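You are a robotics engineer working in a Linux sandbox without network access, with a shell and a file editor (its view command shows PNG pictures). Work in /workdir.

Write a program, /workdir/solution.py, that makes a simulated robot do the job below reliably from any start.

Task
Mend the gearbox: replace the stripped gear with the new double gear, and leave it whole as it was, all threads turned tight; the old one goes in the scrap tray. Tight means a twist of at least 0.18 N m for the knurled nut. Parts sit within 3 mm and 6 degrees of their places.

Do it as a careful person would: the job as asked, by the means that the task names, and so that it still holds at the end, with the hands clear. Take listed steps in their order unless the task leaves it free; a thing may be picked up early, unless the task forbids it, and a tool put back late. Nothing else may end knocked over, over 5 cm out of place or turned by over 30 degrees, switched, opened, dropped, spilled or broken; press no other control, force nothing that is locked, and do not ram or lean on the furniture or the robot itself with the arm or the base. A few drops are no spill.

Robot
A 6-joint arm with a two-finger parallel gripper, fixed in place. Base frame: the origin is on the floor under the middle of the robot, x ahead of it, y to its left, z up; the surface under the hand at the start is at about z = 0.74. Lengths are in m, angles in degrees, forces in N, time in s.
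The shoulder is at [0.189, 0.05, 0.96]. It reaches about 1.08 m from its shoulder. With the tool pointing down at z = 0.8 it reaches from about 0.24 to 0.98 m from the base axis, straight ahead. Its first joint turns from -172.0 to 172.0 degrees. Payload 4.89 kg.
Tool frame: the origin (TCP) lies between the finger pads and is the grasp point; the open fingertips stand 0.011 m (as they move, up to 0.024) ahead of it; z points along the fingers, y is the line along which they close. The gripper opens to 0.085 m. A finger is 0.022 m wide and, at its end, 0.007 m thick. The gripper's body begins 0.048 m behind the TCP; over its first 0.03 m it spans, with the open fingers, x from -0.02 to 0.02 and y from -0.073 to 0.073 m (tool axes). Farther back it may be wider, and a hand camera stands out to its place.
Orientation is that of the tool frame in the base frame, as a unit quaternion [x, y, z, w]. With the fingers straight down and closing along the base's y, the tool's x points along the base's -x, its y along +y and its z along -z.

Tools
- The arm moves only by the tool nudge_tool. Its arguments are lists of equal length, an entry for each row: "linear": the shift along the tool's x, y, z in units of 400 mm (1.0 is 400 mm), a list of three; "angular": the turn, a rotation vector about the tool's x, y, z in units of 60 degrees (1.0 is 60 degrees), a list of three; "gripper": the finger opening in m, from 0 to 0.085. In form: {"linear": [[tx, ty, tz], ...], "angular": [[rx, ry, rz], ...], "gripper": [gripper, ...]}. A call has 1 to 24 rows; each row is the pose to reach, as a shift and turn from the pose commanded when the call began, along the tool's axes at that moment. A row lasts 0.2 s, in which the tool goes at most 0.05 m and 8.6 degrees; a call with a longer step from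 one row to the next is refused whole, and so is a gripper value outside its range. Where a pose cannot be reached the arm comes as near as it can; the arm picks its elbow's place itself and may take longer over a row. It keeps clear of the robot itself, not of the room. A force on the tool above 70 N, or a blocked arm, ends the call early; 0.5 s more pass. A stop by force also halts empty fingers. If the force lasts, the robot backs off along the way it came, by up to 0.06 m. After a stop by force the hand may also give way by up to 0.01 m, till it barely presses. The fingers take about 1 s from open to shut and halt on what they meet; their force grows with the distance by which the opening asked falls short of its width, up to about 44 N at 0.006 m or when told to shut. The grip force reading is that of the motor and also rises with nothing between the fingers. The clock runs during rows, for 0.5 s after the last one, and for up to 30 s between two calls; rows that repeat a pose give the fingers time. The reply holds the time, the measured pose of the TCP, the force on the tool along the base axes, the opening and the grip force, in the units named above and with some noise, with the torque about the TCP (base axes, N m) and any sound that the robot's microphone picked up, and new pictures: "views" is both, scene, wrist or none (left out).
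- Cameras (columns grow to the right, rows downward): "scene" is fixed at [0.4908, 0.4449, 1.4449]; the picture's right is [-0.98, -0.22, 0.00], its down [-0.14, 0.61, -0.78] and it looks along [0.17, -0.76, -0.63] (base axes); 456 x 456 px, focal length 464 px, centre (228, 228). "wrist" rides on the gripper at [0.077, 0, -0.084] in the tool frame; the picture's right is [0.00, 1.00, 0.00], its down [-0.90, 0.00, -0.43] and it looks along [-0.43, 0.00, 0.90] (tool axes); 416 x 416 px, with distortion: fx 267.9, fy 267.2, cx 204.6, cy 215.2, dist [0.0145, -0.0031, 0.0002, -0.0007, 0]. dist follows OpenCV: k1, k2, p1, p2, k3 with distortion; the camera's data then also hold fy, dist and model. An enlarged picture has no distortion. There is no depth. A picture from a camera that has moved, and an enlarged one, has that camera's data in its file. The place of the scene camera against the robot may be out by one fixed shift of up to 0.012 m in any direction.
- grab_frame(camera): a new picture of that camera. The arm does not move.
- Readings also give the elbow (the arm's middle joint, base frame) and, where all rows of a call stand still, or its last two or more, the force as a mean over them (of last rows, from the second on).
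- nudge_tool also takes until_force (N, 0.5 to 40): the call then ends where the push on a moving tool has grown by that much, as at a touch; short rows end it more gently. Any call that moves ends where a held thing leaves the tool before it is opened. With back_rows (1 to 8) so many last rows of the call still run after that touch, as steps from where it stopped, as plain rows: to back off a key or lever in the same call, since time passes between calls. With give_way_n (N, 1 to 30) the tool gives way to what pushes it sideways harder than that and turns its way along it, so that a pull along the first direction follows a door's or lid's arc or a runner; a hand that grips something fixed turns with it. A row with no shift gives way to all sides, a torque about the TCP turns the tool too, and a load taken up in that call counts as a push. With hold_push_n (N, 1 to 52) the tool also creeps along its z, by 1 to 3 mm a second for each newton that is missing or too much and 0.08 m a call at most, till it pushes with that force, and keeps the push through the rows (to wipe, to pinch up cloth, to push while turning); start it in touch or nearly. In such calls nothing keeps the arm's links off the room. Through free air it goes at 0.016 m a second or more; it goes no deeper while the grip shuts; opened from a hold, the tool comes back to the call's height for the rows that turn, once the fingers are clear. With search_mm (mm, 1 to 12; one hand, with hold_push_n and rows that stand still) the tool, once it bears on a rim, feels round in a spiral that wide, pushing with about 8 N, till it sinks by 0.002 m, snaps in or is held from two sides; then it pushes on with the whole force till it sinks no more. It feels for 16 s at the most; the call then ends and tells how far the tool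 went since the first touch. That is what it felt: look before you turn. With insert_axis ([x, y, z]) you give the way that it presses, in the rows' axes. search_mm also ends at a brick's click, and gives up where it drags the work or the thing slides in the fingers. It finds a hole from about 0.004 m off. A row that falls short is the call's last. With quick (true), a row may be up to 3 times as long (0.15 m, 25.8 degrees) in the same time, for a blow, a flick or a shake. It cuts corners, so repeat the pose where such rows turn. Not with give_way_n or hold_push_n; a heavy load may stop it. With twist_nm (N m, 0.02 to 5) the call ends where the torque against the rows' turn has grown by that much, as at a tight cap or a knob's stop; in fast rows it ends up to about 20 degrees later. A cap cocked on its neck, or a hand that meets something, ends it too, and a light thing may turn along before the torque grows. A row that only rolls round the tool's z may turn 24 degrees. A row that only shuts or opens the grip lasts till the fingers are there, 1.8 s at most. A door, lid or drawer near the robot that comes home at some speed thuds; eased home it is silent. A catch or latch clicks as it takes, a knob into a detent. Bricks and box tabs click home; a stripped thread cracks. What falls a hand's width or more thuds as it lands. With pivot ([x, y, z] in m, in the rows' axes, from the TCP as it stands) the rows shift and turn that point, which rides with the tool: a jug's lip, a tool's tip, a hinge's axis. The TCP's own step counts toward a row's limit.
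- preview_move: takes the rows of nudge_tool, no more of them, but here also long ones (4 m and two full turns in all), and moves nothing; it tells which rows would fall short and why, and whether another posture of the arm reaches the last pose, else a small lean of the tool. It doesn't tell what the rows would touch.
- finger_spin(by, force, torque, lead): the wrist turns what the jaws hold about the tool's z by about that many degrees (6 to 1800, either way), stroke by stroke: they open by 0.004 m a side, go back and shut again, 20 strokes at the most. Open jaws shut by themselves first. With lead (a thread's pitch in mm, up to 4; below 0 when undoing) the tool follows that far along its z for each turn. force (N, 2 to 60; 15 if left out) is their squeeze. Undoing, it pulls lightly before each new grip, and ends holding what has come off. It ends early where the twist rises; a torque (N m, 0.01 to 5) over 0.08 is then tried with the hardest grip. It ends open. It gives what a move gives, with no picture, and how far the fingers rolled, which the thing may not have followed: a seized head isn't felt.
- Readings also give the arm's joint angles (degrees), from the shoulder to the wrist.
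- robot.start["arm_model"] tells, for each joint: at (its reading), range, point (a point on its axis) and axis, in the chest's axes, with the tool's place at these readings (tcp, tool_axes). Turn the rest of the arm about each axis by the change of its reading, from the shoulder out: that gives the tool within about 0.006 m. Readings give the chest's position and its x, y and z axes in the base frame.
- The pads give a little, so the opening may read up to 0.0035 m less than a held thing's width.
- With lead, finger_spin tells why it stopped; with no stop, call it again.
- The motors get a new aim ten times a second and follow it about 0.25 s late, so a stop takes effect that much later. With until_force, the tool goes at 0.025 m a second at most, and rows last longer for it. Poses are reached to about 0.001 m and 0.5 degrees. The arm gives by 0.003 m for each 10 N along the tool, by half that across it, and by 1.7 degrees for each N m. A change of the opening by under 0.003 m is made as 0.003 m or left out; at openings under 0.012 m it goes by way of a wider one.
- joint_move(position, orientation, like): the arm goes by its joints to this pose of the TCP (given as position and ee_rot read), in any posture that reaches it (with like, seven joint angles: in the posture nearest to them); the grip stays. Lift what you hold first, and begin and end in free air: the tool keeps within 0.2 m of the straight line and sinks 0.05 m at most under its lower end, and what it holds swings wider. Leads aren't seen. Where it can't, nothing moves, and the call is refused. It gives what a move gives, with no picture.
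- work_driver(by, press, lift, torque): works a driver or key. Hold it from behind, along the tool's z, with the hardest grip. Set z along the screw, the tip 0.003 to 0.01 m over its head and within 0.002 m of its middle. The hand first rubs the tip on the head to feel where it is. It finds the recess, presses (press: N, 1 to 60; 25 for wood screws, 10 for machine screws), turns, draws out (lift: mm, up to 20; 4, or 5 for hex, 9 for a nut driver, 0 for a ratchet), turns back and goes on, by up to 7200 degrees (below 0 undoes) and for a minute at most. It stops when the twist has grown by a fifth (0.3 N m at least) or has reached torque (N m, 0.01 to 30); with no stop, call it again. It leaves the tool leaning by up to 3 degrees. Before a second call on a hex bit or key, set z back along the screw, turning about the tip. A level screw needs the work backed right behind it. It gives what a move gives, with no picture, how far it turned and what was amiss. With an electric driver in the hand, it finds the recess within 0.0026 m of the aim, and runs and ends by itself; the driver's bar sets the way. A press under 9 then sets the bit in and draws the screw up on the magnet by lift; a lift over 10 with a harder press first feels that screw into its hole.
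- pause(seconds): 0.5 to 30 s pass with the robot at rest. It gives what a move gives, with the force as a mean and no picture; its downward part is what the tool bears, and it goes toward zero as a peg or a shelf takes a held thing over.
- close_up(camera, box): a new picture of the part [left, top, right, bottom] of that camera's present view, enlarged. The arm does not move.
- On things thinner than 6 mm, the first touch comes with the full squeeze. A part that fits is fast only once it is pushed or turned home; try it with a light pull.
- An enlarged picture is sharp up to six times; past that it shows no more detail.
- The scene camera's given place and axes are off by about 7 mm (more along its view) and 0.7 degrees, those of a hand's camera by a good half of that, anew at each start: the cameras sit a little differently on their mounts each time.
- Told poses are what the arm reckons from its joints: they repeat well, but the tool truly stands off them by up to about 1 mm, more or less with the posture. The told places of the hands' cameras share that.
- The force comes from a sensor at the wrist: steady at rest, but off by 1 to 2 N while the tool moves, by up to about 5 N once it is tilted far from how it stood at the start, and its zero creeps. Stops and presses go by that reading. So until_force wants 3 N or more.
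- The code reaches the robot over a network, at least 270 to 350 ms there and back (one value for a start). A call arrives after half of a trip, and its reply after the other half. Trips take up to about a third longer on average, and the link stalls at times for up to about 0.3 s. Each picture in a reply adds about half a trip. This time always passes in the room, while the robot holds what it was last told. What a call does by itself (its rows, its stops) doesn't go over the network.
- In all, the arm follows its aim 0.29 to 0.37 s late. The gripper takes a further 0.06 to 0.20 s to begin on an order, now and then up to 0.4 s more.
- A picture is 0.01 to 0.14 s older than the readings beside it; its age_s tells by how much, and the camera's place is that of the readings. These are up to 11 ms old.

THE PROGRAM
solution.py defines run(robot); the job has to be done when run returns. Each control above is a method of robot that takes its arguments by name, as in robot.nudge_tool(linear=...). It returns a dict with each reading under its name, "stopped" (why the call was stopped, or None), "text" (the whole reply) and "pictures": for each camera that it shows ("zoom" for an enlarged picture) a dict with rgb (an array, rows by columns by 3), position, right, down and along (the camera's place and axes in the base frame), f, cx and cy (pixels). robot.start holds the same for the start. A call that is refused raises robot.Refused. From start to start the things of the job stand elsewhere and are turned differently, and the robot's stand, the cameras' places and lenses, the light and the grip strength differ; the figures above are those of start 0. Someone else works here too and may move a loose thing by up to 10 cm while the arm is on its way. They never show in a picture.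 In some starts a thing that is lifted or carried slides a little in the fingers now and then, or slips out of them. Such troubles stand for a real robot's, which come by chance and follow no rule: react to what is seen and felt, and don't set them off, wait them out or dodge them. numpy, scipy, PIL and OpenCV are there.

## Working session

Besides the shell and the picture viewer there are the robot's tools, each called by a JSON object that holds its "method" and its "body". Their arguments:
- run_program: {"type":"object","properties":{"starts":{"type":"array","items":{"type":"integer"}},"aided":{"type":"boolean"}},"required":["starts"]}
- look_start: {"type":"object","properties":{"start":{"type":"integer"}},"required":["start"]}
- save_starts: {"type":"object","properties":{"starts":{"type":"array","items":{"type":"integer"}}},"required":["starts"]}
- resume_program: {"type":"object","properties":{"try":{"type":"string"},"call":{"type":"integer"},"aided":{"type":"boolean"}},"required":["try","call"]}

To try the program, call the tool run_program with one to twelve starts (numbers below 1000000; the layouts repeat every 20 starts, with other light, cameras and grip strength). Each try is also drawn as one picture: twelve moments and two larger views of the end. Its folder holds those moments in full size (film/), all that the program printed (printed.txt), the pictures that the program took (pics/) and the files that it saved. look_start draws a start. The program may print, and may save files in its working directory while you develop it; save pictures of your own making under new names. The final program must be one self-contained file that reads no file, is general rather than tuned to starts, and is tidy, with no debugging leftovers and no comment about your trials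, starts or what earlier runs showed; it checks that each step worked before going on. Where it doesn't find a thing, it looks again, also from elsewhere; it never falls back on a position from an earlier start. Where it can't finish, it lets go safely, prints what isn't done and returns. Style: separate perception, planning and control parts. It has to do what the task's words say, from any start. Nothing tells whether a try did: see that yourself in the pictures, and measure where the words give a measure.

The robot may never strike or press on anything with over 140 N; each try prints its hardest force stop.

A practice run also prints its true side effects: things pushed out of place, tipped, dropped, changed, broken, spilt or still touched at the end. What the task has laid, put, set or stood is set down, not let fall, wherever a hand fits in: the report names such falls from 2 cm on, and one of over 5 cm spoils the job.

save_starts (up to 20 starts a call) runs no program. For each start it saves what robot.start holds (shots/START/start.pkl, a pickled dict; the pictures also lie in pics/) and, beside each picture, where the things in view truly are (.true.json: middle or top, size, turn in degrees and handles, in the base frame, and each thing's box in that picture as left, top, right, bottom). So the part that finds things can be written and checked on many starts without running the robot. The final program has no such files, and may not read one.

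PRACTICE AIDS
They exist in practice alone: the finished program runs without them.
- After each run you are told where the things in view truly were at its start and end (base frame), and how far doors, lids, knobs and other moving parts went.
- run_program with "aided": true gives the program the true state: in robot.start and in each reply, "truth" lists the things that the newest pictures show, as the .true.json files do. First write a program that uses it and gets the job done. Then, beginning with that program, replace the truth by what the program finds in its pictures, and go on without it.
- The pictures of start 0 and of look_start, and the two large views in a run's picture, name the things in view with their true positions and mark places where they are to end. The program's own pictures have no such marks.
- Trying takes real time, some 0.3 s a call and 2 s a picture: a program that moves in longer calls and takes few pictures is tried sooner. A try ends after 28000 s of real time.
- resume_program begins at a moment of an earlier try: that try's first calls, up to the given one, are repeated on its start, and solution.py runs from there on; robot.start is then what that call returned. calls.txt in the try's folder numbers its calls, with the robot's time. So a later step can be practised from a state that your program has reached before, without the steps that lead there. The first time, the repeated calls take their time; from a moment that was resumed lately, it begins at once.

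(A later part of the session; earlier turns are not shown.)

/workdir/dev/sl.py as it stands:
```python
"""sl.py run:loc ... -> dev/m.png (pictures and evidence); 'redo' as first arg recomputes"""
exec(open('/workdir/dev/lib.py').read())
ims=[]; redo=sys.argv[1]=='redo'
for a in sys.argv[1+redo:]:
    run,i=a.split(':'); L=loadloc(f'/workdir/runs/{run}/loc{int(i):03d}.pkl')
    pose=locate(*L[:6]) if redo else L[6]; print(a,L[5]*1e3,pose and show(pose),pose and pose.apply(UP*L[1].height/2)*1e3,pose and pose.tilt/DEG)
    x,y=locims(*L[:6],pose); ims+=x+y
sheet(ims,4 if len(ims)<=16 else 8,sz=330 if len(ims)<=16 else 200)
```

{"method": "run_program", "body": {"starts": [20,21,22,23,24,25,26,27,28,29,30,31], "aided": true}}

```text
start 20: the program ran to its end; ended at 1363 s after 290 calls; force stops 0; side effects: none; picture: runs/026_start20/film.png
truly, at the start (base frame, m): double gear middle [0.574, -0.567, 0.76], turned 171.0 degrees; output gear middle [0.585, -0.383, 0.811], turned -90.0 degrees; bearing bridge middle [0.585, -0.35, 0.814], turned -90.0 degrees; knurled nut middle [0.585, -0.277, 0.825], turned -90.0 degrees; knurled nut middle [0.585, -0.423, 0.825], turned -90.0 degrees; stripped gear middle [0.585, -0.346, 0.798], turned -90.0 degrees; scrap tray top [0.61, -0.145, 0.754], turned -90.0 degrees
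truly, at the end (base frame, m): double gear middle [0.584, -0.346, 0.798], turned 90.0 degrees; output gear middle [0.584, -0.383, 0.811], turned 145.0 degrees; bearing bridge middle [0.584, -0.35, 0.814], turned -90.0 degrees; knurled nut middle [0.584, -0.277, 0.825], turned 156.0 degrees; knurled nut middle [0.584, -0.423, 0.825], turned 84.0 degrees; stripped gear middle [0.611, -0.145, 0.764], turned -126.0 degrees; scrap tray top [0.61, -0.145, 0.754], turned -90.0 degrees; motor pinion middle [0.584, -0.31, 0.791], turned to 0.0 degrees (shut 0.0, open 360.0); gearbox frame middle [0.584, -0.35, 0.788], turned -90.0 degrees; gearbox project board middle [0.595, -0.35, 0.749], turned -90.0 degrees; scrap tray middle [0.61, -0.145, 0.763], turned -90.0 degrees
truly, parts that move: motor pinion turns from 0 (shut) to 360 (open) degrees: 0 at the start, 0 to 0 on the way, 0 at the end
#216 Setback: the knurled nut did not come into the grip.
#242 Setback: the part has left the fingers.
real 1225 calls 290 t 1362.5

start 21: the program ran to its end; ended at 1863 s after 421 calls; force stops 0; side effects: none; picture: runs/026_start21/film.png
truly, at the start (base frame, m): double gear middle [0.458, -0.804, 0.76], turned -54.0 degrees; output gear middle [0.435, -0.583, 0.811], turned -90.0 degrees; bearing bridge middle [0.435, -0.55, 0.814], turned -90.0 degrees; knurled nut middle [0.435, -0.477, 0.825], turned -90.0 degrees; knurled nut middle [0.435, -0.623, 0.825], turned -90.0 degrees; stripped gear middle [0.435, -0.546, 0.798], turned -90.0 degrees; scrap tray top [0.46, -0.345, 0.754], turned -90.0 degrees; motor pinion middle [0.435, -0.51, 0.791], turned to 0.0 degrees (shut 0.0, open 360.0); gearbox frame middle [0.435, -0.55, 0.788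], turned -90.0 degrees; gearbox project board middle [0.445, -0.55, 0.749], turned -90.0 degrees; scrap tray middle [0.46, -0.345, 0.763], turned -90.0 degrees
truly, at the end (base frame, m): double gear middle [0.434, -0.547, 0.798], turned -132.0 degrees; output gear middle [0.434, -0.583, 0.811], turned 49.0 degrees; bearing bridge middle [0.434, -0.55, 0.814], turned -91.0 degrees; knurled nut middle [0.434, -0.477, 0.825], turned -37.0 degrees; knurled nut middle [0.433, -0.623, 0.825], turned -105.0 degrees; stripped gear middle [0.462, -0.344, 0.764], turned -126.0 degrees; scrap tray top [0.46, -0.345, 0.754], turned -90.0 degrees; gearbox frame middle [0.434, -0.55, 0.788], turned -90.0 degrees; gearbox project board middle [0.445, -0.55, 0.749], turned -90.0 degrees; scrap tray middle [0.46, -0.345, 0.763], turned -90.0 degrees
truly, parts that move: motor pinion turns from 0 (shut) to 360 (open) degrees: 0 at the start, 0 to 0 on the way, -0 at the end
#79 TORTURE drop bearing bridge from 64 mm rel [ 51. 113.]
#79 Setback: the part has left the fingers.
#265 TORTURE drop knurled nut from 76 mm rel [73. -0.]
#265 Setback: the part has left the fingers.
#285 Setback: the knurled nut lay where the hand could not grip it.
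#317 TORTURE drop knurled nut from 92 mm rel [73. -1.]
#317 Setback: the part has left the fingers.
#359 TORTURE drop knurled nut from 72 mm rel [73. -0.]
#359 Setback: the part has left the fingers.
real 1566 calls 421 t 1862.3

start 22: the program ran to its end; ended at 1688 s after 430 calls; force stops 0; side effects: none; picture: runs/026_start22/film.png
truly, at the start (base frame, m): double gear middle [0.683, -0.711, 0.76], turned -56.0 degrees; output gear middle [0.635, -0.533, 0.811], turned -90.0 degrees; bearing bridge middle [0.635, -0.5, 0.814], turned -90.0 degrees; knurled nut middle [0.635, -0.427, 0.825], turned -90.0 degrees; knurled nut middle [0.635, -0.573, 0.825], turned -90.0 degrees; stripped gear middle [0.635, -0.496, 0.798], turned -90.0 degrees; scrap tray top [0.66, -0.295, 0.754], turned -90.0 degrees; scrap tray middle [0.66, -0.295, 0.763], turned -90.0 degrees; control knob middle [0.741, 0.037, 0.752], turned -90.0 degrees; fuse middle [0.795, 0.028, 0.753], turned -90.0 degrees; control knob middle [0.741, 0.093, 0.752], turned -90.0 degrees; relay middle [0.807, 0.093, 0.761], turned -75.0 degrees; fuse middle [0.837, 0.028, 0.753], turned -90.0 degrees
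truly, at the end (base frame, m): double gear middle [0.634, -0.496, 0.798], turned -132.0 degrees; output gear middle [0.634, -0.533, 0.811], turned 118.0 degrees; bearing bridge middle [0.635, -0.5, 0.814], turned -90.0 degrees; knurled nut middle [0.634, -0.427, 0.825], turned -26.0 degrees; knurled nut middle [0.634, -0.573, 0.825], turned -147.0 degrees; stripped gear middle [0.66, -0.296, 0.764], turned -125.0 degrees; scrap tray top [0.66, -0.295, 0.754], turned -90.0 degrees; gearbox frame middle [0.634, -0.5, 0.788], turned -90.0 degrees; gearbox project board middle [0.645, -0.5, 0.749], turned -90.0 degrees; scrap tray middle [0.66, -0.295, 0.763], turned -90.0 degrees
truly, parts that move: motor pinion turns from 0 (shut) to 360 (open) degrees: 0 at the start, 0 to 0 on the way, 0 at the end
#100 TORTURE drop stripped gear from 50 mm rel [-3. -0.]
#100 Setback: the part has left the fingers.
#173 TORTURE drop output gear from 74 mm rel [105. -87.]
#173 Setback: the part has left the fingers.
#197 TORTURE drop output gear from 90 mm rel [106. -87.]
#197 Setback: the part has left the fingers.
#245 TORTURE drop bearing bridge from 91 mm rel [0. 1.]
#245 Setback: the part has left the fingers.
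#264 Setback: the bearing bridge lay where the hand could not grip it.
real 1445 calls 430 t 1687.9

start 23: the program ran to its end; ended at 1412 s after 305 calls; force stops 0; side effects: none; picture: runs/026_start23/film.png
truly, at the start (base frame, m): double gear middle [0.724, -0.556, 0.76], turned -151.0 degrees; output gear middle [0.635, -0.433, 0.811], turned -90.0 degrees; bearing bridge middle [0.635, -0.4, 0.814], turned -90.0 degrees; knurled nut middle [0.635, -0.327, 0.825], turned -90.0 degrees; knurled nut middle [0.635, -0.473, 0.825], turned -90.0 degrees; stripped gear middle [0.635, -0.396, 0.798], turned -90.0 degrees; scrap tray top [0.66, -0.195, 0.754], turned -90.0 degrees; motor pinion middle [0.635, -0.36, 0.791], turned to 0.0 degrees (shut 0.0, open 360.0); gearbox frame middle [0.635, -0.4, 0.788], turned -90.0 degrees
truly, at the end (base frame, m): double gear middle [0.635, -0.397, 0.798], turned 118.0 degrees; output gear middle [0.635, -0.433, 0.811], turned 93.0 degrees; bearing bridge middle [0.634, -0.4, 0.814], turned -90.0 degrees; knurled nut middle [0.635, -0.327, 0.825], turned 156.0 degrees; knurled nut middle [0.635, -0.473, 0.825], turned 179.0 degrees; stripped gear middle [0.663, -0.193, 0.764], turned -126.0 degrees; scrap tray top [0.66, -0.195, 0.754], turned -90.0 degrees; motor pinion middle [0.635, -0.36, 0.791], turned to 0.0 degrees (shut 0.0, open 360.0); gearbox frame middle [0.635, -0.4, 0.788], turned -90.0 degrees; gearbox project board middle [0.645, -0.4, 0.749], turned -90.0 degrees; scrap tray middle [0.66, -0.195, 0.763], turned -90.0 degrees
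truly, parts that move: motor pinion turns from 0 (shut) to 360 (open) degrees: 0 at the start, 0 to 0 on the way, 0 at the end
#128 TORTURE drop new double gear from 33 mm rel [-2.  0.]
#128 Setback: the part has left the fingers.
#143 TORTURE drop output gear from 74 mm rel [106. -94.]
#143 Setback: the part has left the fingers.
#169 TORTURE drop output gear from 90 mm rel [ 44. -13.]
#169 Setback: the part has left the fingers.
#214 Setback: the fingers met something at the bearing bridge.
real 1258 calls 305 t 1411.8

start 24: the program ran to its end; ended at 1360 s after 277 calls; force stops 0; side effects: none; picture: runs/026_start24/film.png
truly, at the start (base frame, m): double gear middle [0.63, -0.648, 0.76], turned 14.0 degrees; output gear middle [0.635, -0.433, 0.811], turned -90.0 degrees; bearing bridge middle [0.635, -0.4, 0.814], turned -90.0 degrees; knurled nut middle [0.635, -0.327, 0.825], turned -90.0 degrees; knurled nut middle [0.635, -0.473, 0.825], turned -90.0 degrees; stripped gear middle [0.635, -0.396, 0.798], turned -90.0 degrees; scrap tray top [0.66, -0.195, 0.754], turned -90.0 degrees; motor pinion middle [0.635, -0.36, 0.791], turned to 0.0 degrees (shut 0.0, open 360.0); gearbox frame middle [0.635, -0.4, 0.788], turned -90.0 degrees; gearbox project board middle [0.645, -0.4, 0.749], turned -90.0 degrees
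truly, at the end (base frame, m): double gear middle [0.635, -0.396, 0.798], turned -49.0 degrees; output gear middle [0.635, -0.432, 0.811], turned -177.0 degrees; bearing bridge middle [0.635, -0.399, 0.814], turned -90.0 degrees; knurled nut middle [0.635, -0.327, 0.825], turned 136.0 degrees; knurled nut middle [0.635, -0.473, 0.825], turned -179.0 degrees; stripped gear middle [0.662, -0.194, 0.764], turned -126.0 degrees; scrap tray top [0.66, -0.195, 0.754], turned -90.0 degrees; gearbox frame middle [0.635, -0.4, 0.788], turned -90.0 degrees; gearbox project board middle [0.645, -0.4, 0.749], turned -90.0 degrees; scrap tray middle [0.66, -0.195, 0.763], turned -90.0 degrees
truly, parts that move: motor pinion turns from 0 (shut) to 360 (open) degrees: 0 at the start, 0 to 0 on the way, -0 at the end
#54 TORTURE drop knurled nut from 54 mm rel [-76.  95.]
#54 Setback: the part has left the fingers.
#178 TORTURE drop bearing bridge from 58 mm rel [ 34. 123.]
#178 Setback: the part has left the fingers.
real 1218 calls 277 t 1359.5

start 25: the program ran to its end; ended at 1594 s after 385 calls; force stops 0; side effects: none; picture: runs/026_start25/film.png
truly, at the start (base frame, m): double gear middle [0.55, -0.819, 0.76], turned -90.0 degrees; output gear middle [0.535, -0.583, 0.811], turned -90.0 degrees; bearing bridge middle [0.535, -0.55, 0.814], turned -90.0 degrees; knurled nut middle [0.535, -0.477, 0.825], turned -90.0 degrees; knurled nut middle [0.535, -0.623, 0.825], turned -90.0 degrees; stripped gear middle [0.535, -0.546, 0.798], turned -90.0 degrees; scrap tray top [0.49, -0.388, 0.754], turned 95.0 degrees
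truly, at the end (base frame, m): double gear middle [0.535, -0.546, 0.798], turned 62.0 degrees; output gear middle [0.535, -0.583, 0.811], turned 114.0 degrees; bearing bridge middle [0.535, -0.551, 0.814], turned -90.0 degrees; knurled nut middle [0.535, -0.477, 0.825], turned -99.0 degrees; knurled nut middle [0.534, -0.623, 0.825], turned -178.0 degrees; stripped gear middle [0.489, -0.388, 0.764], turned -126.0 degrees; scrap tray top [0.49, -0.388, 0.754], turned 95.0 degrees; gearbox frame middle [0.535, -0.55, 0.788], turned -90.0 degrees; gearbox project board middle [0.545, -0.55, 0.749], turned -90.0 degrees; scrap tray middle [0.49, -0.388, 0.763], turned 95.0 degrees
truly, parts that move: motor pinion turns from 0 (shut) to 360 (open) degrees: 0 at the start, 0 to 0 on the way, -0 at the end
#88 TORTURE drop output gear from 77 mm rel [33.  0.]
#88 Setback: the part has left the fingers.
#134 Setback: the new double gear did not come into the grip.
#191 TORTURE drop new double gear from 90 mm rel [-4. -1.]
#191 Setback: the part has left the fingers.
#238 TORTURE drop output gear from 90 mm rel [114. -95.]
#238 Setback: the part has left the fingers.
#307 Setback: the part has left the fingers.
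real 1376 calls 385 t 1594.3

start 26: the program ran to its end; ended at 2278 s after 614 calls; force stops 0; side effects: none; picture: runs/026_start26/film.png
truly, at the start (base frame, m): double gear middle [0.622, -0.724, 0.76], turned -80.0 degrees; output gear middle [0.635, -0.583, 0.811], turned -90.0 degrees; bearing bridge middle [0.635, -0.55, 0.814], turned -90.0 degrees; knurled nut middle [0.635, -0.477, 0.825], turned -90.0 degrees; knurled nut middle [0.635, -0.623, 0.825], turned -90.0 degrees; stripped gear middle [0.635, -0.546, 0.798], turned -90.0 degrees; scrap tray top [0.66, -0.345, 0.754], turned -90.0 degrees; control knob middle [0.741, -0.013, 0.752], turned -90.0 degrees; control knob middle [0.741, 0.043, 0.752], turned -90.0 degrees; fuse middle [0.795, -0.022, 0.753], turned -90.0 degrees; relay middle [0.807, 0.043, 0.761], turned -75.0 degrees; fuse middle [0.837, -0.022, 0.753], turned -90.0 degrees; relay middle [0.869, 0.043, 0.761], turned -165.0 degrees; fuse middle [0.879, -0.022, 0.753], turned -90.0 degrees; scrap tray middle [0.66, -0.345, 0.763], turned -90.0 degrees
truly, at the end (base frame, m): double gear middle [0.635, -0.546, 0.798], turned 159.0 degrees; output gear middle [0.634, -0.583, 0.811], turned 118.0 degrees; bearing bridge middle [0.634, -0.55, 0.814], turned -91.0 degrees; knurled nut middle [0.635, -0.477, 0.825], turned 155.0 degrees; knurled nut middle [0.634, -0.623, 0.825], turned 31.0 degrees; stripped gear middle [0.662, -0.332, 0.764], turned 58.0 degrees; scrap tray top [0.659, -0.332, 0.754], turned -87.0 degrees; gearbox frame middle [0.634, -0.55, 0.788], turned -90.0 degrees; gearbox project board middle [0.645, -0.55, 0.749], turned -90.0 degrees; scrap tray middle [0.659, -0.332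, 0.763], turned -87.0 degrees
truly, parts that move: motor pinion turns from 0 (shut) to 360 (open) degrees: 0 at the start, 0 to 0 on the way, 0 at the end
#67 TORTURE drop bearing bridge from 77 mm rel [-0.  0.]
#67 Setback: the part has left the fingers.
#112 TORTURE drop stripped gear from 36 mm rel [-206.   27.]
#112 Setback: the part has left the fingers.
#201 TORTURE drop output gear from 90 mm rel [ 45. -14.]
#201 Setback: the part has left the fingers.
#249 TORTURE drop bearing bridge from 92 mm rel [-3. 37.]
#249 Setback: the part has left the fingers.
#270 Setback: the bearing bridge lay where the hand could not grip it.
#289 Setback: the bearing bridge lay where the hand could not grip it.
#306 Setback: the bearing bridge lay where the hand could not grip it.
#322 Setback: the bearing bridge lay where the hand could not grip it.
#338 Setback: the bearing bridge lay where the hand could not grip it.
#356 Setback: the bearing bridge lay where the hand could not grip it.
#376 Setback: the bearing bridge lay where the hand could not grip it.
#396 Setback: the bearing bridge lay where the hand could not grip it.
#535 Setback: the knurled nut does not lie as it did.
real 1857 calls 614 t 2277.6

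start 27: the program ran to its end; ended at 1834 s after 479 calls; force stops 0; side effects: none; picture: runs/026_start27/film.png
truly, at the start (base frame, m): double gear middle [0.451, -0.777, 0.76], turned 12.0 degrees; output gear middle [0.435, -0.533, 0.811], turned -90.0 degrees; bearing bridge middle [0.435, -0.5, 0.814], turned -90.0 degrees; knurled nut middle [0.435, -0.427, 0.825], turned -90.0 degrees; knurled nut middle [0.435, -0.573, 0.825], turned -90.0 degrees; stripped gear middle [0.435, -0.496, 0.798], turned -90.0 degrees; scrap tray top [0.46, -0.295, 0.754], turned -90.0 degrees; motor pinion middle [0.435, -0.46, 0.791], turned to 0.0 degrees (shut 0.0, open 360.0); gearbox frame middle [0.435, -0.5, 0.788], turned -90.0 degrees; gearbox project board middle [0.445, -0.5, 0.749], turned -90.0 degrees; scrap tray middle [0.46, -0.295, 0.763], turned -90.0 degrees
truly, at the end (base frame, m): double gear middle [0.435, -0.496, 0.798], turned -48.0 degrees; output gear middle [0.435, -0.532, 0.811], turned -175.0 degrees; bearing bridge middle [0.435, -0.5, 0.814], turned -90.0 degrees; knurled nut middle [0.435, -0.427, 0.825], turned 160.0 degrees; knurled nut middle [0.436, -0.573, 0.825], turned 118.0 degrees; stripped gear middle [0.462, -0.294, 0.764], turned -126.0 degrees; scrap tray top [0.46, -0.295, 0.754], turned -90.0 degrees; gearbox frame middle [0.435, -0.5, 0.788], turned -90.0 degrees; gearbox project board middle [0.445, -0.5, 0.749], turned -90.0 degrees; scrap tray middle [0.46, -0.295, 0.763], turned -90.0 degrees
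truly, parts that move: motor pinion turns from 0 (shut) to 360 (open) degrees: 0 at the start, 0 to 0 on the way, 0 at the end
#167 TORTURE drop bearing bridge from 91 mm rel [ 9. 15.]
#167 Setback: the part has left the fingers.
#226 TORTURE drop bearing bridge from 58 mm rel [-126.  -49.]
#226 Setback: the part has left the fingers.
#252 TORTURE drop bearing bridge from 58 mm rel [-124.  -48.]
#252 Setback: the part has left the fingers.
#365 TORTURE drop knurled nut from 90 mm rel [124.  -7.]
#365 Setback: the part has left the fingers.
real 1592 calls 479 t 1833.7

start 28: the program ran to its end; ended at 2379 s after 731 calls; force stops 0; side effects: none; picture: runs/026_start28/film.png
truly, at the start (base frame, m): double gear middle [0.715, -0.778, 0.76], turned -22.0 degrees; output gear middle [0.635, -0.583, 0.811], turned -90.0 degrees; bearing bridge middle [0.635, -0.55, 0.814], turned -90.0 degrees; knurled nut middle [0.635, -0.477, 0.825], turned -90.0 degrees; knurled nut middle [0.635, -0.623, 0.825], turned -90.0 degrees; stripped gear middle [0.635, -0.546, 0.798], turned -90.0 degrees; scrap tray top [0.614, -0.385, 0.754], turned 84.0 degrees
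truly, at the end (base frame, m): double gear middle [0.635, -0.546, 0.798], turned -159.0 degrees; output gear middle [0.635, -0.583, 0.811], turned -174.0 degrees; bearing bridge middle [0.634, -0.55, 0.814], turned -90.0 degrees; knurled nut middle [0.634, -0.477, 0.825], turned 170.0 degrees; knurled nut middle [0.607, -0.709, 0.757], turned 35.0 degrees; stripped gear middle [0.615, -0.384, 0.764], turned -126.0 degrees; scrap tray top [0.614, -0.385, 0.754], turned 84.0 degrees; gearbox frame middle [0.635, -0.55, 0.788], turned -90.0 degrees; motor pinion middle [0.635, -0.51, 0.791], turned to 0.0 degrees (shut 0.0, open 360.0); gearbox project board middle [0.645, -0.55, 0.749], turned -90.0 degrees; scrap tray middle [0.614, -0.385, 0.763], turned 84.0 degrees; blue cloth middle [0.896, -0.864, 0.761], its own corners [[0.929, -0.839, 0.775], [0.904, -0.905, 0.741], [0.949, -0.824, 0.778], [0.912, -0.779, 0.741]], 24% lying open; hand towel middle [0.926, -0.642, 0.757], its own corners [[0.989, -0.62, 0.743], [1.02, -0.765, 0.744], [0.955, -0.648, 0.774], [0.884, -0.496, 0.743]], 39% lying open
truly, parts that move: motor pinion turns from 0 (shut) to 360 (open) degrees: 0 at the start, 0 to 0 on the way, 0 at the end
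#36 Setback: the part has left the fingers.
#148 TORTURE drop new double gear from 90 mm rel [-4. -1.]
#148 Setback: the part has left the fingers.
#209 TORTURE drop new double gear from 90 mm rel [-4.  1.]
#209 Setback: the part has left the fingers.
#267 TORTURE drop new double gear from 90 mm rel [-144.   93.]
#267 Setback: the part has left the fingers.
#337 TORTURE drop bearing bridge from 92 mm rel [141. -40.]
#337 Setback: the part has left the fingers.
#438 Setback: the arm did not get where it was sent (out of reach).
#583 Setback: the part has left the fingers.
#584 Setback: the arm did not get where it was sent (stopped in row 2: the held thing left the tool; the commanded pose is now the measured one).
#730 Stopped: too many attempts have failed. Not done: fit and tighten the second nut; leave the stripped gear in the scrap tray.
real 1875 calls 731 t 2378.7

start 29: the program ran to its end; ended at 1300 s after 264 calls; force stops 0; side effects: none; picture: runs/026_start29/film.png
truly, at the start (base frame, m): double gear middle [0.387, -0.708, 0.76], turned -33.0 degrees; output gear middle [0.435, -0.533, 0.811], turned -90.0 degrees; bearing bridge middle [0.435, -0.5, 0.814], turned -90.0 degrees; knurled nut middle [0.435, -0.427, 0.825], turned -90.0 degrees; knurled nut middle [0.435, -0.573, 0.825], turned -90.0 degrees; stripped gear middle [0.435, -0.496, 0.798], turned -90.0 degrees; scrap tray top [0.46, -0.295, 0.754], turned -90.0 degrees; motor pinion middle [0.435, -0.46, 0.791], turned to 0.0 degrees (shut 0.0, open 360.0); gearbox frame middle [0.435, -0.5, 0.788], turned -90.0 degrees; gearbox project board middle [0.445, -0.5, 0.749], turned -90.0 degrees; scrap tray middle [0.46, -0.295, 0.763], turned -90.0 degrees
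truly, at the end (base frame, m): double gear middle [0.436, -0.496, 0.798], turned -132.0 degrees; output gear middle [0.436, -0.532, 0.811], turned 176.0 degrees; bearing bridge middle [0.435, -0.5, 0.814], turned -90.0 degrees; knurled nut middle [0.435, -0.427, 0.825], turned 155.0 degrees; knurled nut middle [0.435, -0.573, 0.825], turned 158.0 degrees; stripped gear middle [0.462, -0.294, 0.764], turned -162.0 degrees; scrap tray top [0.46, -0.295, 0.754], turned -90.0 degrees; motor pinion middle [0.435, -0.46, 0.791], turned to -0.0 degrees (shut 0.0, open 360.0); gearbox frame middle [0.435, -0.5, 0.788], turned -90.0 degrees; gearbox project board middle [0.445, -0.5, 0.749], turned -90.0 degrees; scrap tray middle [0.46, -0.295, 0.763], turned -90.0 degrees
truly, parts that move: motor pinion turns from 0 (shut) to 360 (open) degrees: 0 at the start, 0 to 0 on the way, -0 at the end
#101 TORTURE drop stripped gear from 90 mm rel [-206.   27.]
#101 Setback: the part has left the fingers.
real 1169 calls 264 t 1299.8

start 30: the program ran to its end; ended at 1352 s after 274 calls; force stops 0; side effects: none; picture: runs/026_start30/film.png
truly, at the start (base frame, m): double gear middle [0.6, -0.542, 0.76], turned 99.0 degrees; output gear middle [0.535, -0.383, 0.811], turned -90.0 degrees; bearing bridge middle [0.535, -0.35, 0.814], turned -90.0 degrees; knurled nut middle [0.535, -0.277, 0.825], turned -90.0 degrees; knurled nut middle [0.535, -0.423, 0.825], turned -90.0 degrees; stripped gear middle [0.535, -0.346, 0.798], turned -90.0 degrees; scrap tray top [0.56, -0.145, 0.754], turned -90.0 degrees; motor pinion middle [0.535, -0.31, 0.791], turned to 0.0 degrees (shut 0.0, open 360.0); gearbox frame middle [0.535, -0.35, 0.788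], turned -90.0 degrees; gearbox project board middle [0.545, -0.35, 0.749], turned -90.0 degrees; scrap tray middle [0.56, -0.145, 0.763], turned -90.0 degrees
truly, at the end (base frame, m): double gear middle [0.535, -0.346, 0.798], turned 22.0 degrees; output gear middle [0.536, -0.382, 0.811], turned 34.0 degrees; bearing bridge middle [0.535, -0.349, 0.814], turned -90.0 degrees; knurled nut middle [0.535, -0.276, 0.825], turned -25.0 degrees; knurled nut middle [0.536, -0.422, 0.825], turned 178.0 degrees; stripped gear middle [0.562, -0.144, 0.764], turned -126.0 degrees; scrap tray top [0.56, -0.145, 0.754], turned -90.0 degrees; gearbox frame middle [0.535, -0.349, 0.788], turned -90.0 degrees; gearbox project board middle [0.545, -0.35, 0.749], turned -90.0 degrees; scrap tray middle [0.56, -0.145, 0.763], turned -90.0 degrees
truly, parts that move: motor pinion turns from 0 (shut) to 360 (open) degrees: 0 at the start, 0 to 0 on the way, -0 at the end
#70 TORTURE drop bearing bridge from 60 mm rel [ 17. 113.]
#70 Setback: the part has left the fingers.
#106 TORTURE drop stripped gear from 80 mm rel [-4. -0.]
#106 Setback: the part has left the fingers.
#178 TORTURE drop bearing bridge from 75 mm rel [ 17. 115.]
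#178 Setback: the part has left the fingers.
#209 TORTURE drop bearing bridge from 72 mm rel [ 1. -1.]
#209 Setback: the part has left the fingers.
real 1260 calls 274 t 1351.3

start 31: the program ran to its end; ended at 2017 s after 595 calls; force stops 0; side effects: none; picture: runs/026_start31/film.png
truly, at the start (base frame, m): double gear middle [0.692, -0.683, 0.76], turned 82.0 degrees; output gear middle [0.585, -0.533, 0.811], turned -90.0 degrees; bearing bridge middle [0.585, -0.5, 0.814], turned -90.0 degrees; knurled nut middle [0.585, -0.427, 0.825], turned -90.0 degrees; knurled nut middle [0.585, -0.573, 0.825], turned -90.0 degrees; stripped gear middle [0.585, -0.496, 0.798], turned -90.0 degrees; scrap tray top [0.61, -0.295, 0.754], turned -90.0 degrees; control knob middle [0.691, 0.037, 0.752], turned -90.0 degrees; control knob middle [0.691, 0.093, 0.752], turned -90.0 degrees; fuse middle [0.745, 0.028, 0.753], turned -90.0 degrees; relay middle [0.757, 0.093, 0.761], turned -75.0 degrees; fuse middle [0.787, 0.028, 0.753], turned -90.0 degrees; relay middle [0.819, 0.093, 0.761], turned -165.0 degrees; fuse middle [0.829, 0.028, 0.753], turned -90.0 degrees; gearbox leaflet middle [0.891, -0.213, 0.873], turned -92.0 degrees; scrap tray middle [0.61, -0.295, 0.763], turned -90.0 degrees
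truly, at the end (base frame, m): double gear middle [0.585, -0.496, 0.798], turned -20.0 degrees; output gear middle [0.585, -0.532, 0.811], turned 22.0 degrees; bearing bridge middle [0.585, -0.499, 0.814], turned -90.0 degrees; knurled nut middle [0.617, -0.588, 0.763], turned 20.0 degrees; gearbox frame middle [0.584, -0.5, 0.788], turned -90.0 degrees; motor pinion middle [0.584, -0.46, 0.791], turned to 0.0 degrees (shut 0.0, open 360.0); gearbox project board middle [0.595, -0.5, 0.749], turned -90.0 degrees; hand towel middle [0.874, -0.593, 0.756], its own corners [[0.939, -0.569, 0.743], [0.97, -0.714, 0.744], [0.901, -0.6, 0.775], [0.819, -0.447, 0.743]], 39% lying open; blue cloth middle [0.846, -0.813, 0.761], its own corners [[0.879, -0.789, 0.775], [0.854, -0.854, 0.741], [0.899, -0.773, 0.778], [0.862, -0.729, 0.741]], 24% lying open; scrap tray middle [0.61, -0.295, 0.763], turned -90.0 degrees
truly, parts that move: motor pinion turns from 0 (shut) to 360 (open) degrees: 0 at the start, 0 to 0 on the way, 0 at the end
#36 TORTURE drop knurled nut from 89 mm rel [104.  31.]
#36 Setback: the part has left the fingers.
#93 TORTURE drop bearing bridge from 70 mm rel [ 0. -0.]
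#93 Setback: the part has left the fingers.
#102 TORTURE drop bearing bridge from 75 mm rel [0. 0.]
#102 Setback: the part has left the fingers.
#113 TORTURE drop bearing bridge from 93 mm rel [ 42. 112.]
#113 Setback: the part has left the fingers.
#227 Setback: the bearing bridge lay where the hand could not grip it.
#338 Setback: the knurled nut did not come into the grip.
#371 Setback: the knurled nut did not come into the grip.
#389 Setback: the knurled nut lay where the hand could not grip it.
#402 Setback: the knurled nut lay where the hand could not grip it.
#422 Setback: the knurled nut did not come into the grip.
#435 Setback: the knurled nut lay where the hand could not grip it.
#447 Setback: the knurled nut lay where the hand could not grip it.
#481 Setback: the knurled nut did not come into the grip.
#496 Setback: the knurled nut lay where the hand could not grip it.
#516 Setback: the knurled nut did not come into the grip.
#537 Setback: the knurled nut did not come into the grip.
#570 Setback: the knurled nut did not come into the grip.
#594 Stopped: too many attempts have failed. Not done: fit and tighten the second nut; leave the stripped gear in the scrap tray.
real 1678 calls 595 t 2017.3
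```

```bash
cd /workdir; cat dev/lg.sh; grep -n "loc[0-9]\|Setback\|grasp \|held \|TRUE knurled\|  > \(set_down\|put_on\|shove\)" runs/026_start28/log.txt | awk -F: '$1>0' | sed -n '/#39[0-9]\|#4[0-9][0-9]/,$p' | cut -c1-200 | head -150
```

```text
#!/bin/bash
# lg.sh run from to
awk -v a=$2 -v b=$3 '/^   #[0-9]+ /{n=substr($1,2)+0} n>=a && n<=b' /workdir/runs/$1/log.txt | grep -v "stock \|PLATE_SH\|TRAY_SH\|> survey\|> sight\|> take_stock\|> pick_up\|> aim_at" | sed "s/{'until_force': \([0-9.]*\)}/u\1/; s/{'until_force': \([0-9.]*\), 'give_way_n': \([0-9]\)}/u\1g\2/; s/ nudge / /; s/ Tz[-0-9.]* / /; s/  */ /g" | cut -c1-${4:-170}
871:    loc8 #436 NUT_SHAPE near [ 637.62 -682.12  760.73] -> [ 629.43 -685.73  763.43] yaw -149.25 tilt 88.5 to 31 mid [ 635.44 -682.15  763.61] (2.5 s)
875:  > put_on knurled nut
880:Setback: the arm did not get where it was sent (out of reach).
892:  > put_on knurled nut
897:    grasp [ 626.58 -687.42  779.02] yaw 30.75 tilt 168.5 to 31 slant 11 w 26 [  0.14  -0.   -15.94] yaw -0.00 tilt 100.0 to -0
902:      TRUE knurled nut (0.634, -0.683, 0.789) 121.0 90 rel [ 5. -0. 17.]
903:  > set_down 
905:      TRUE knurled nut (0.634, -0.683, 0.856) 121.0 90 rel [ 5. -0. 17.]
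907:      TRUE knurled nut (0.632, -0.684, 0.855) 122.0 101 rel [ 6. -0. 17.]
909:      TRUE knurled nut (0.591, -0.688, 0.855) 121.0 101 rel [ 6.  0. 17.]
911:      TRUE knurled nut (0.6, -0.683, 0.867) 119.0 47 rel [ 5.  0. 17.]
913:      TRUE knurled nut (0.601, -0.682, 0.808) 119.0 47 rel [ 5. -0. 18.]
915:      TRUE knurled nut (0.601, -0.682, 0.781) 119.0 47 rel [ 6. -0. 17.]
917:      TRUE knurled nut (0.601, -0.682, 0.768) 119.0 47 rel [ 6.  0. 17.]
919:      TRUE knurled nut (0.595, -0.686, 0.757) 115.0 0 rel [-7. -0. 18.]
939:    loc9 #475 NUT_SHAPE near [ 597.   -686.    759.73] -> [ 601.4  -684.11  768.51] yaw -164.25 tilt 151.5 to -164 mid [ 598.18 -685.01  762.36] (2.3 s)
943:  > put_on knurled nut
949:    grasp [ 589.86 -687.36  777.43] yaw -164.25 tilt 136.5 to 16 slant 43 w 26 [ -2.56  -0.   -14.72] yaw -0.00 tilt 108.0 to -0
952:      TRUE knurled nut (0.594, -0.686, 0.757) 115.0 1 rel [11.  0. 18.]
955:      TRUE knurled nut (0.595, -0.686, 0.782) 115.0 1 rel [11.  0. 19.]
956:  > set_down 
958:      TRUE knurled nut (0.595, -0.686, 0.852) 115.0 1 rel [10.  0. 19.]
960:      TRUE knurled nut (0.58, -0.69, 0.854) 112.0 44 rel [10.  0. 19.]
962:      TRUE knurled nut (0.734, -0.583, 0.854) 157.0 43 rel [10. -0. 18.]
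964:      TRUE knurled nut (0.729, -0.592, 0.869) 148.0 98 rel [10. -0. 18.]
966:      TRUE knurled nut (0.729, -0.592, 0.812) 148.0 98 rel [10. -0. 18.]
968:      TRUE knurled nut (0.729, -0.592, 0.784) 148.0 98 rel [10.  0. 18.]
970:      TRUE knurled nut (0.728, -0.592, 0.771) 148.0 98 rel [10.  1. 18.]
972:      TRUE knurled nut (0.727, -0.594, 0.763) 151.0 90 rel [ 5.  1. 25.]
992:    loc10 #507 NUT_SHAPE near [ 731.5  -592.51  760.73] -> [ 725.46 -600.21  763.24] yaw 63.00 tilt 88.5 to 63 mid [ 728.64 -593.97  763.43] (2.2 s)
996:  > put_on knurled nut
1002:    grasp [ 736.39 -578.76  775.05] yaw -117.00 tilt 127.5 to -117 slant 52 w 26 [  5.29  -0.   -26.28] yaw -180.00 tilt 36.0 to -180
1005:      TRUE knurled nut (0.728, -0.595, 0.763) 151.0 90 rel [ 2.  1. 22.]
1008:      TRUE knurled nut (0.728, -0.594, 0.788) 151.0 90 rel [ 1.  1. 21.]
1009:  > set_down 
1011:      TRUE knurled nut (0.728, -0.595, 0.859) 151.0 90 rel [ 1. -0. 22.]
1013:      TRUE knurled nut (0.736, -0.581, 0.85) 166.0 38 rel [ 2. -0. 22.]
1015:      TRUE knurled nut (0.593, -0.709, 0.85) 103.0 38 rel [ 2.  0. 22.]
1017:      TRUE knurled nut (0.606, -0.709, 0.853) 107.0 2 rel [ 2.  0. 21.]
1019:      TRUE knurled nut (0.606, -0.709, 0.799) 107.0 2 rel [ 2.  0. 21.]
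1021:      TRUE knurled nut (0.606, -0.709, 0.771) 107.0 2 rel [ 2.  0. 21.]
1023:      TRUE knurled nut (0.606, -0.709, 0.758) 107.0 2 rel [ 2. -0. 21.]
1025:      TRUE knurled nut (0.606, -0.709, 0.757) 106.0 0 rel [ 3. -0. 22.]
1045:    loc11 #539 NUT_SHAPE near [ 608.   -709.    759.73] -> [ 612.36 -705.31  768.71] yaw 30.75 tilt 148.5 to -149 mid [ 609.22 -707.18  762.75] (2.1 s)
1049:  > put_on knurled nut
1055:    grasp [ 598.55 -713.53  779.12] yaw -149.25 tilt 131.5 to 31 slant 49 w 26 [ -2.86  -0.   -18.94] yaw -180.00 tilt 100.0 to -0
1058:      TRUE knurled nut (0.607, -0.709, 0.757) 106.0 0 rel [10.  0. 22.]
1061:      TRUE knurled nut (0.607, -0.709, 0.782) 106.0 0 rel [10.  0. 22.]
1062:  > set_down 
1064:      TRUE knurled nut (0.607, -0.709, 0.853) 106.0 0 rel [11. -0. 22.]
1066:      TRUE knurled nut (0.59, -0.719, 0.853) 111.0 49 rel [10.  0. 22.]
1068:      TRUE knurled nut (0.734, -0.582, 0.853) 140.0 49 rel [10. -0. 22.]
1070:      TRUE knurled nut (0.727, -0.594, 0.869) 153.0 103 rel [10. -0. 22.]
1072:      TRUE knurled nut (0.727, -0.595, 0.809) 153.0 103 rel [10.  0. 22.]
1074:      TRUE knurled nut (0.727, -0.595, 0.781) 153.0 103 rel [10.  0. 22.]
1076:      TRUE knurled nut (0.727, -0.595, 0.769) 153.0 103 rel [10. -0. 22.]
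1078:      TRUE knurled nut (0.725, -0.597, 0.763) 151.0 90 rel [ 7.  1. 28.]
1098:    loc12 #571 NUT_SHAPE near [ 729.13 -595.19  760.73] -> [ 723.31 -602.74  763.36] yaw 63.00 tilt 89.2 to 63 mid [ 726.49 -596.5   763.45] (2.4 s)
1102:  > put_on knurled nut
1108:    grasp [ 733.93 -581.9   775.88] yaw -117.00 tilt 130.8 to -117 slant 49 w 26 [  5.79  -0.   -25.89] yaw -180.00 tilt 40.0 to -180
1111:      TRUE knurled nut (0.726, -0.597, 0.763) 152.0 90 rel [ 1.  1. 22.]
1114:      TRUE knurled nut (0.726, -0.597, 0.787) 152.0 90 rel [ 1.  0. 22.]
1115:  > set_down 
1117:      TRUE knurled nut (0.726, -0.597, 0.86) 152.0 90 rel [ 2.  0. 22.]
1119:      TRUE knurled nut (0.733, -0.583, 0.849) 148.0 41 rel [ 2.  0. 22.]
1121:      TRUE knurled nut (0.593, -0.708, 0.85) 85.0 41 rel [ 2.  0. 22.]
1123:      TRUE knurled nut (0.607, -0.709, 0.854) 84.0 1 rel [ 2. -0. 22.]
1125:      TRUE knurled nut (0.607, -0.709, 0.799) 84.0 1 rel [ 2.  0. 21.]
1126:   #583 t2007 nudge {'until_force': 4.0} -> [ 594.4 -708.8  789.5] yaw-179.9 s40 F[-0.3 -0.8  0.1] Tz0.11 o0.0 stopped in row 7: the held thing left the tool; the commanded pose is now the measur
1127:      TRUE knurled nut (0.607, -0.709, 0.757) 81.0 0 rel [11. -0. 33.]
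1128:Setback: the part has left the fingers.
1131:   #584 t2008 nudge  -> [ 594.2 -708.4  859.3] yaw-179.9 s40 F[-0.5 -0.2 -0.9] Tz0.02 o0.0 stopped in row 2: the held thing left the tool; the commanded pose is now the measured one
1132:Setback: the arm did not get where it was sent (stopped in row 2: the held thing left the tool; the commanded pose is now the measured one).
1152:    loc13 #602 NUT_SHAPE near [ 610.   -709.    759.73] -> [ 613.23 -705.49  768.71] yaw -149.25 tilt 149.2 to -149 mid [ 610.15 -707.32  762.7 ] (2.2 s)
1156:  > put_on knurled nut
1162:    grasp [ 599.49 -713.66  776.49] yaw -149.25 tilt 134.8 to 31 slant 45 w 26 [ -5.73  -0.   -16.82] yaw -0.00 tilt 104.0 to -0
1165:      TRUE knurled nut (0.608, -0.709, 0.757) 81.0 2 rel [ 7.  0. 21.]
1168:      TRUE knurled nut (0.608, -0.709, 0.782) 81.0 2 rel [ 7.  0. 20.]
1169:  > set_down 
1171:      TRUE knurled nut (0.607, -0.709, 0.855) 81.0 2 rel [ 7.  0. 20.]
1173:      TRUE knurled nut (0.594, -0.717, 0.853) 93.0 45 rel [ 7.  0. 21.]
1175:      TRUE knurled nut (0.735, -0.58, 0.854) 122.0 45 rel [ 8.  0. 20.]
1177:      TRUE knurled nut (0.729, -0.592, 0.868) 157.0 99 rel [ 7. -0. 20.]
1179:      TRUE knurled nut (0.729, -0.592, 0.808) 157.0 99 rel [ 7. -0. 20.]
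1181:      TRUE knurled nut (0.729, -0.592, 0.781) 157.0 99 rel [ 7. -0. 20.]
1183:      TRUE knurled nut (0.729, -0.591, 0.767) 157.0 99 rel [ 7.  0. 20.]
1185:      TRUE knurled nut (0.728, -0.593, 0.763) 150.0 90 rel [ 5.  0. 25.]
1205:    loc14 #634 NUT_SHAPE near [ 732.21 -591.82  760.73] -> [ 726.33 -599.23  763.43] yaw 63.00 tilt 88.5 to 63 mid [ 729.51 -593.    763.61] (2.1 s)
1209:  > put_on knurled nut
1215:    grasp [ 736.37 -579.54  775.26] yaw -117.00 tilt 131.5 to -117 slant 48 w 26 [  5.79  -0.   -24.39] yaw -180.00 tilt 40.0 to -180
1218:      TRUE knurled nut (0.73, -0.594, 0.763) 153.0 90 rel [ 1. -0. 20.]
1221:      TRUE knurled nut (0.729, -0.594, 0.788) 153.0 90 rel [ 1.  0. 20.]
1222:  > set_down 
1224:      TRUE knurled nut (0.729, -0.593, 0.858) 153.0 90 rel [ 1.  1. 19.]
1226:      TRUE knurled nut (0.736, -0.58, 0.85) 128.0 41 rel [ 1.  0. 19.]
1228:      TRUE knurled nut (0.594, -0.709, 0.85) 66.0 41 rel [ 1. -0. 19.]
1230:      TRUE knurled nut (0.607, -0.709, 0.854) 59.0 2 rel [ 2. -0. 20.]
1232:      TRUE knurled nut (0.607, -0.709, 0.8) 59.0 2 rel [ 1. -0. 19.]
1234:      TRUE knurled nut (0.607, -0.709, 0.772) 59.0 2 rel [ 2. -1. 20.]
1236:      TRUE knurled nut (0.607, -0.709, 0.76) 59.0 2 rel [ 1. -0. 20.]
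1238:      TRUE knurled nut (0.606, -0.709, 0.757) 58.0 0 rel [ 4. -0. 21.]
1258:    loc15 #666 NUT_SHAPE near [ 608.   -709.    759.73] -> [ 612.54 -705.22  768.71] yaw 30.00 tilt 148.5 to -150 mid [ 609.37 -707.05  762.75] (2.3 s)
1262:  > put_on knurled nut
1268:    grasp [ 598.61 -713.26  779.12] yaw -150.00 tilt 131.5 to 30 slant 48 w 26 [ -2.86  -0.   -18.94] yaw -180.00 tilt 100.0 to -0
1271:      TRUE knurled nut (0.606, -0.709, 0.757) 58.0 1 rel [11.  0. 21.]
1274:      TRUE knurled nut (0.607, -0.709, 0.782) 58.0 1 rel [10. -0. 22.]
1275:  > set_down 
1277:      TRUE knurled nut (0.606, -0.709, 0.853) 58.0 1 rel [11. -1. 21.]
1279:      TRUE knurled nut (0.59, -0.719, 0.854) 69.0 49 rel [11.  0. 22.]
1281:      TRUE knurled nut (0.733, -0.583, 0.853) 99.0 49 rel [10.  0. 22.]
1283:      TRUE knurled nut (0.727, -0.595, 0.87) 173.0 103 rel [10.  0. 22.]
1285:      TRUE knurled nut (0.727, -0.595, 0.809) 173.0 103 rel [10. -0. 22.]
1287:      TRUE knurled nut (0.727, -0.595, 0.782) 173.0 103 rel [10.  0. 22.]
1289:      TRUE knurled nut (0.727, -0.595, 0.769) 173.0 103 rel [10.  0. 22.]
1310:    loc16 #698 NUT_SHAPE near [ 728.9  -595.32  760.73] -> [ 723.08 -602.87  763.24] yaw 63.00 tilt 88.5 to 63 mid [ 726.26 -596.64  763.43] (2.4 s)
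1314:  > put_on knurled nut
1320:    grasp [ 733.63 -582.18  776.07] yaw -117.00 tilt 131.5 to -117 slant 48 w 26 [  5.79  -0.   -25.89] yaw -180.00 tilt 40.0 to -180
1323:      TRUE knurled nut (0.726, -0.597, 0.763) 151.0 90 rel [ 1.  0. 21.]
1326:      TRUE knurled nut (0.726, -0.597, 0.787) 151.0 90 rel [ 1. -0. 22.]
1327:  > set_down 
1329:      TRUE knurled nut (0.726, -0.597, 0.859) 151.0 90 rel [ 1. -0. 22.]
1331:      TRUE knurled nut (0.733, -0.583, 0.851) 106.0 41 rel [ 2.  0. 22.]
1333:      TRUE knurled nut (0.593, -0.709, 0.85) 43.0 41 rel [ 1.  0. 22.]
1335:      TRUE knurled nut (0.607, -0.709, 0.854) 36.0 2 rel [ 2. -0. 22.]
1337:      TRUE knurled nut (0.607, -0.709, 0.798) 36.0 2 rel [ 3. -0. 22.]
1339:      TRUE knurled nut (0.607, -0.709, 0.771) 36.0 2 rel [ 2. -0. 21.]
1341:      TRUE knurled nut (0.607, -0.709, 0.758) 36.0 2 rel [ 2.  0. 21.]
1343:      TRUE knurled nut (0.607, -0.709, 0.757) 35.0 0 rel [ 3.  0. 22.]
1363:    loc17 #730 NUT_SHAPE near [ 609.   -709.    759.73] -> [ 612.94 -705.18  768.71] yaw -147.75 tilt 149.2 to -148 mid [ 609.91 -707.09  762.7 ] (2.3 s)
```

```bash
cd /workdir && python3 dev/sl.py 026_start28:9 026_start28:11 && python3 dev/t16.py '026_start28' NUT 2>&1 | tail -3
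```

```text
026_start28:9 [ 597.   -686.    759.73] [ 601.4  -684.11  768.51] yaw -164.25 tilt [-26.31  -7.42] [ 598.18 -685.01  762.36] 151.5
026_start28:11 [ 608.   -709.    759.73] [ 612.36 -705.31  768.71] yaw 30.75 tilt [-25.73 -15.31] [ 609.22 -707.18  762.75] 148.50000000000003
    raise value
NameError: name 'starts' is not defined
```

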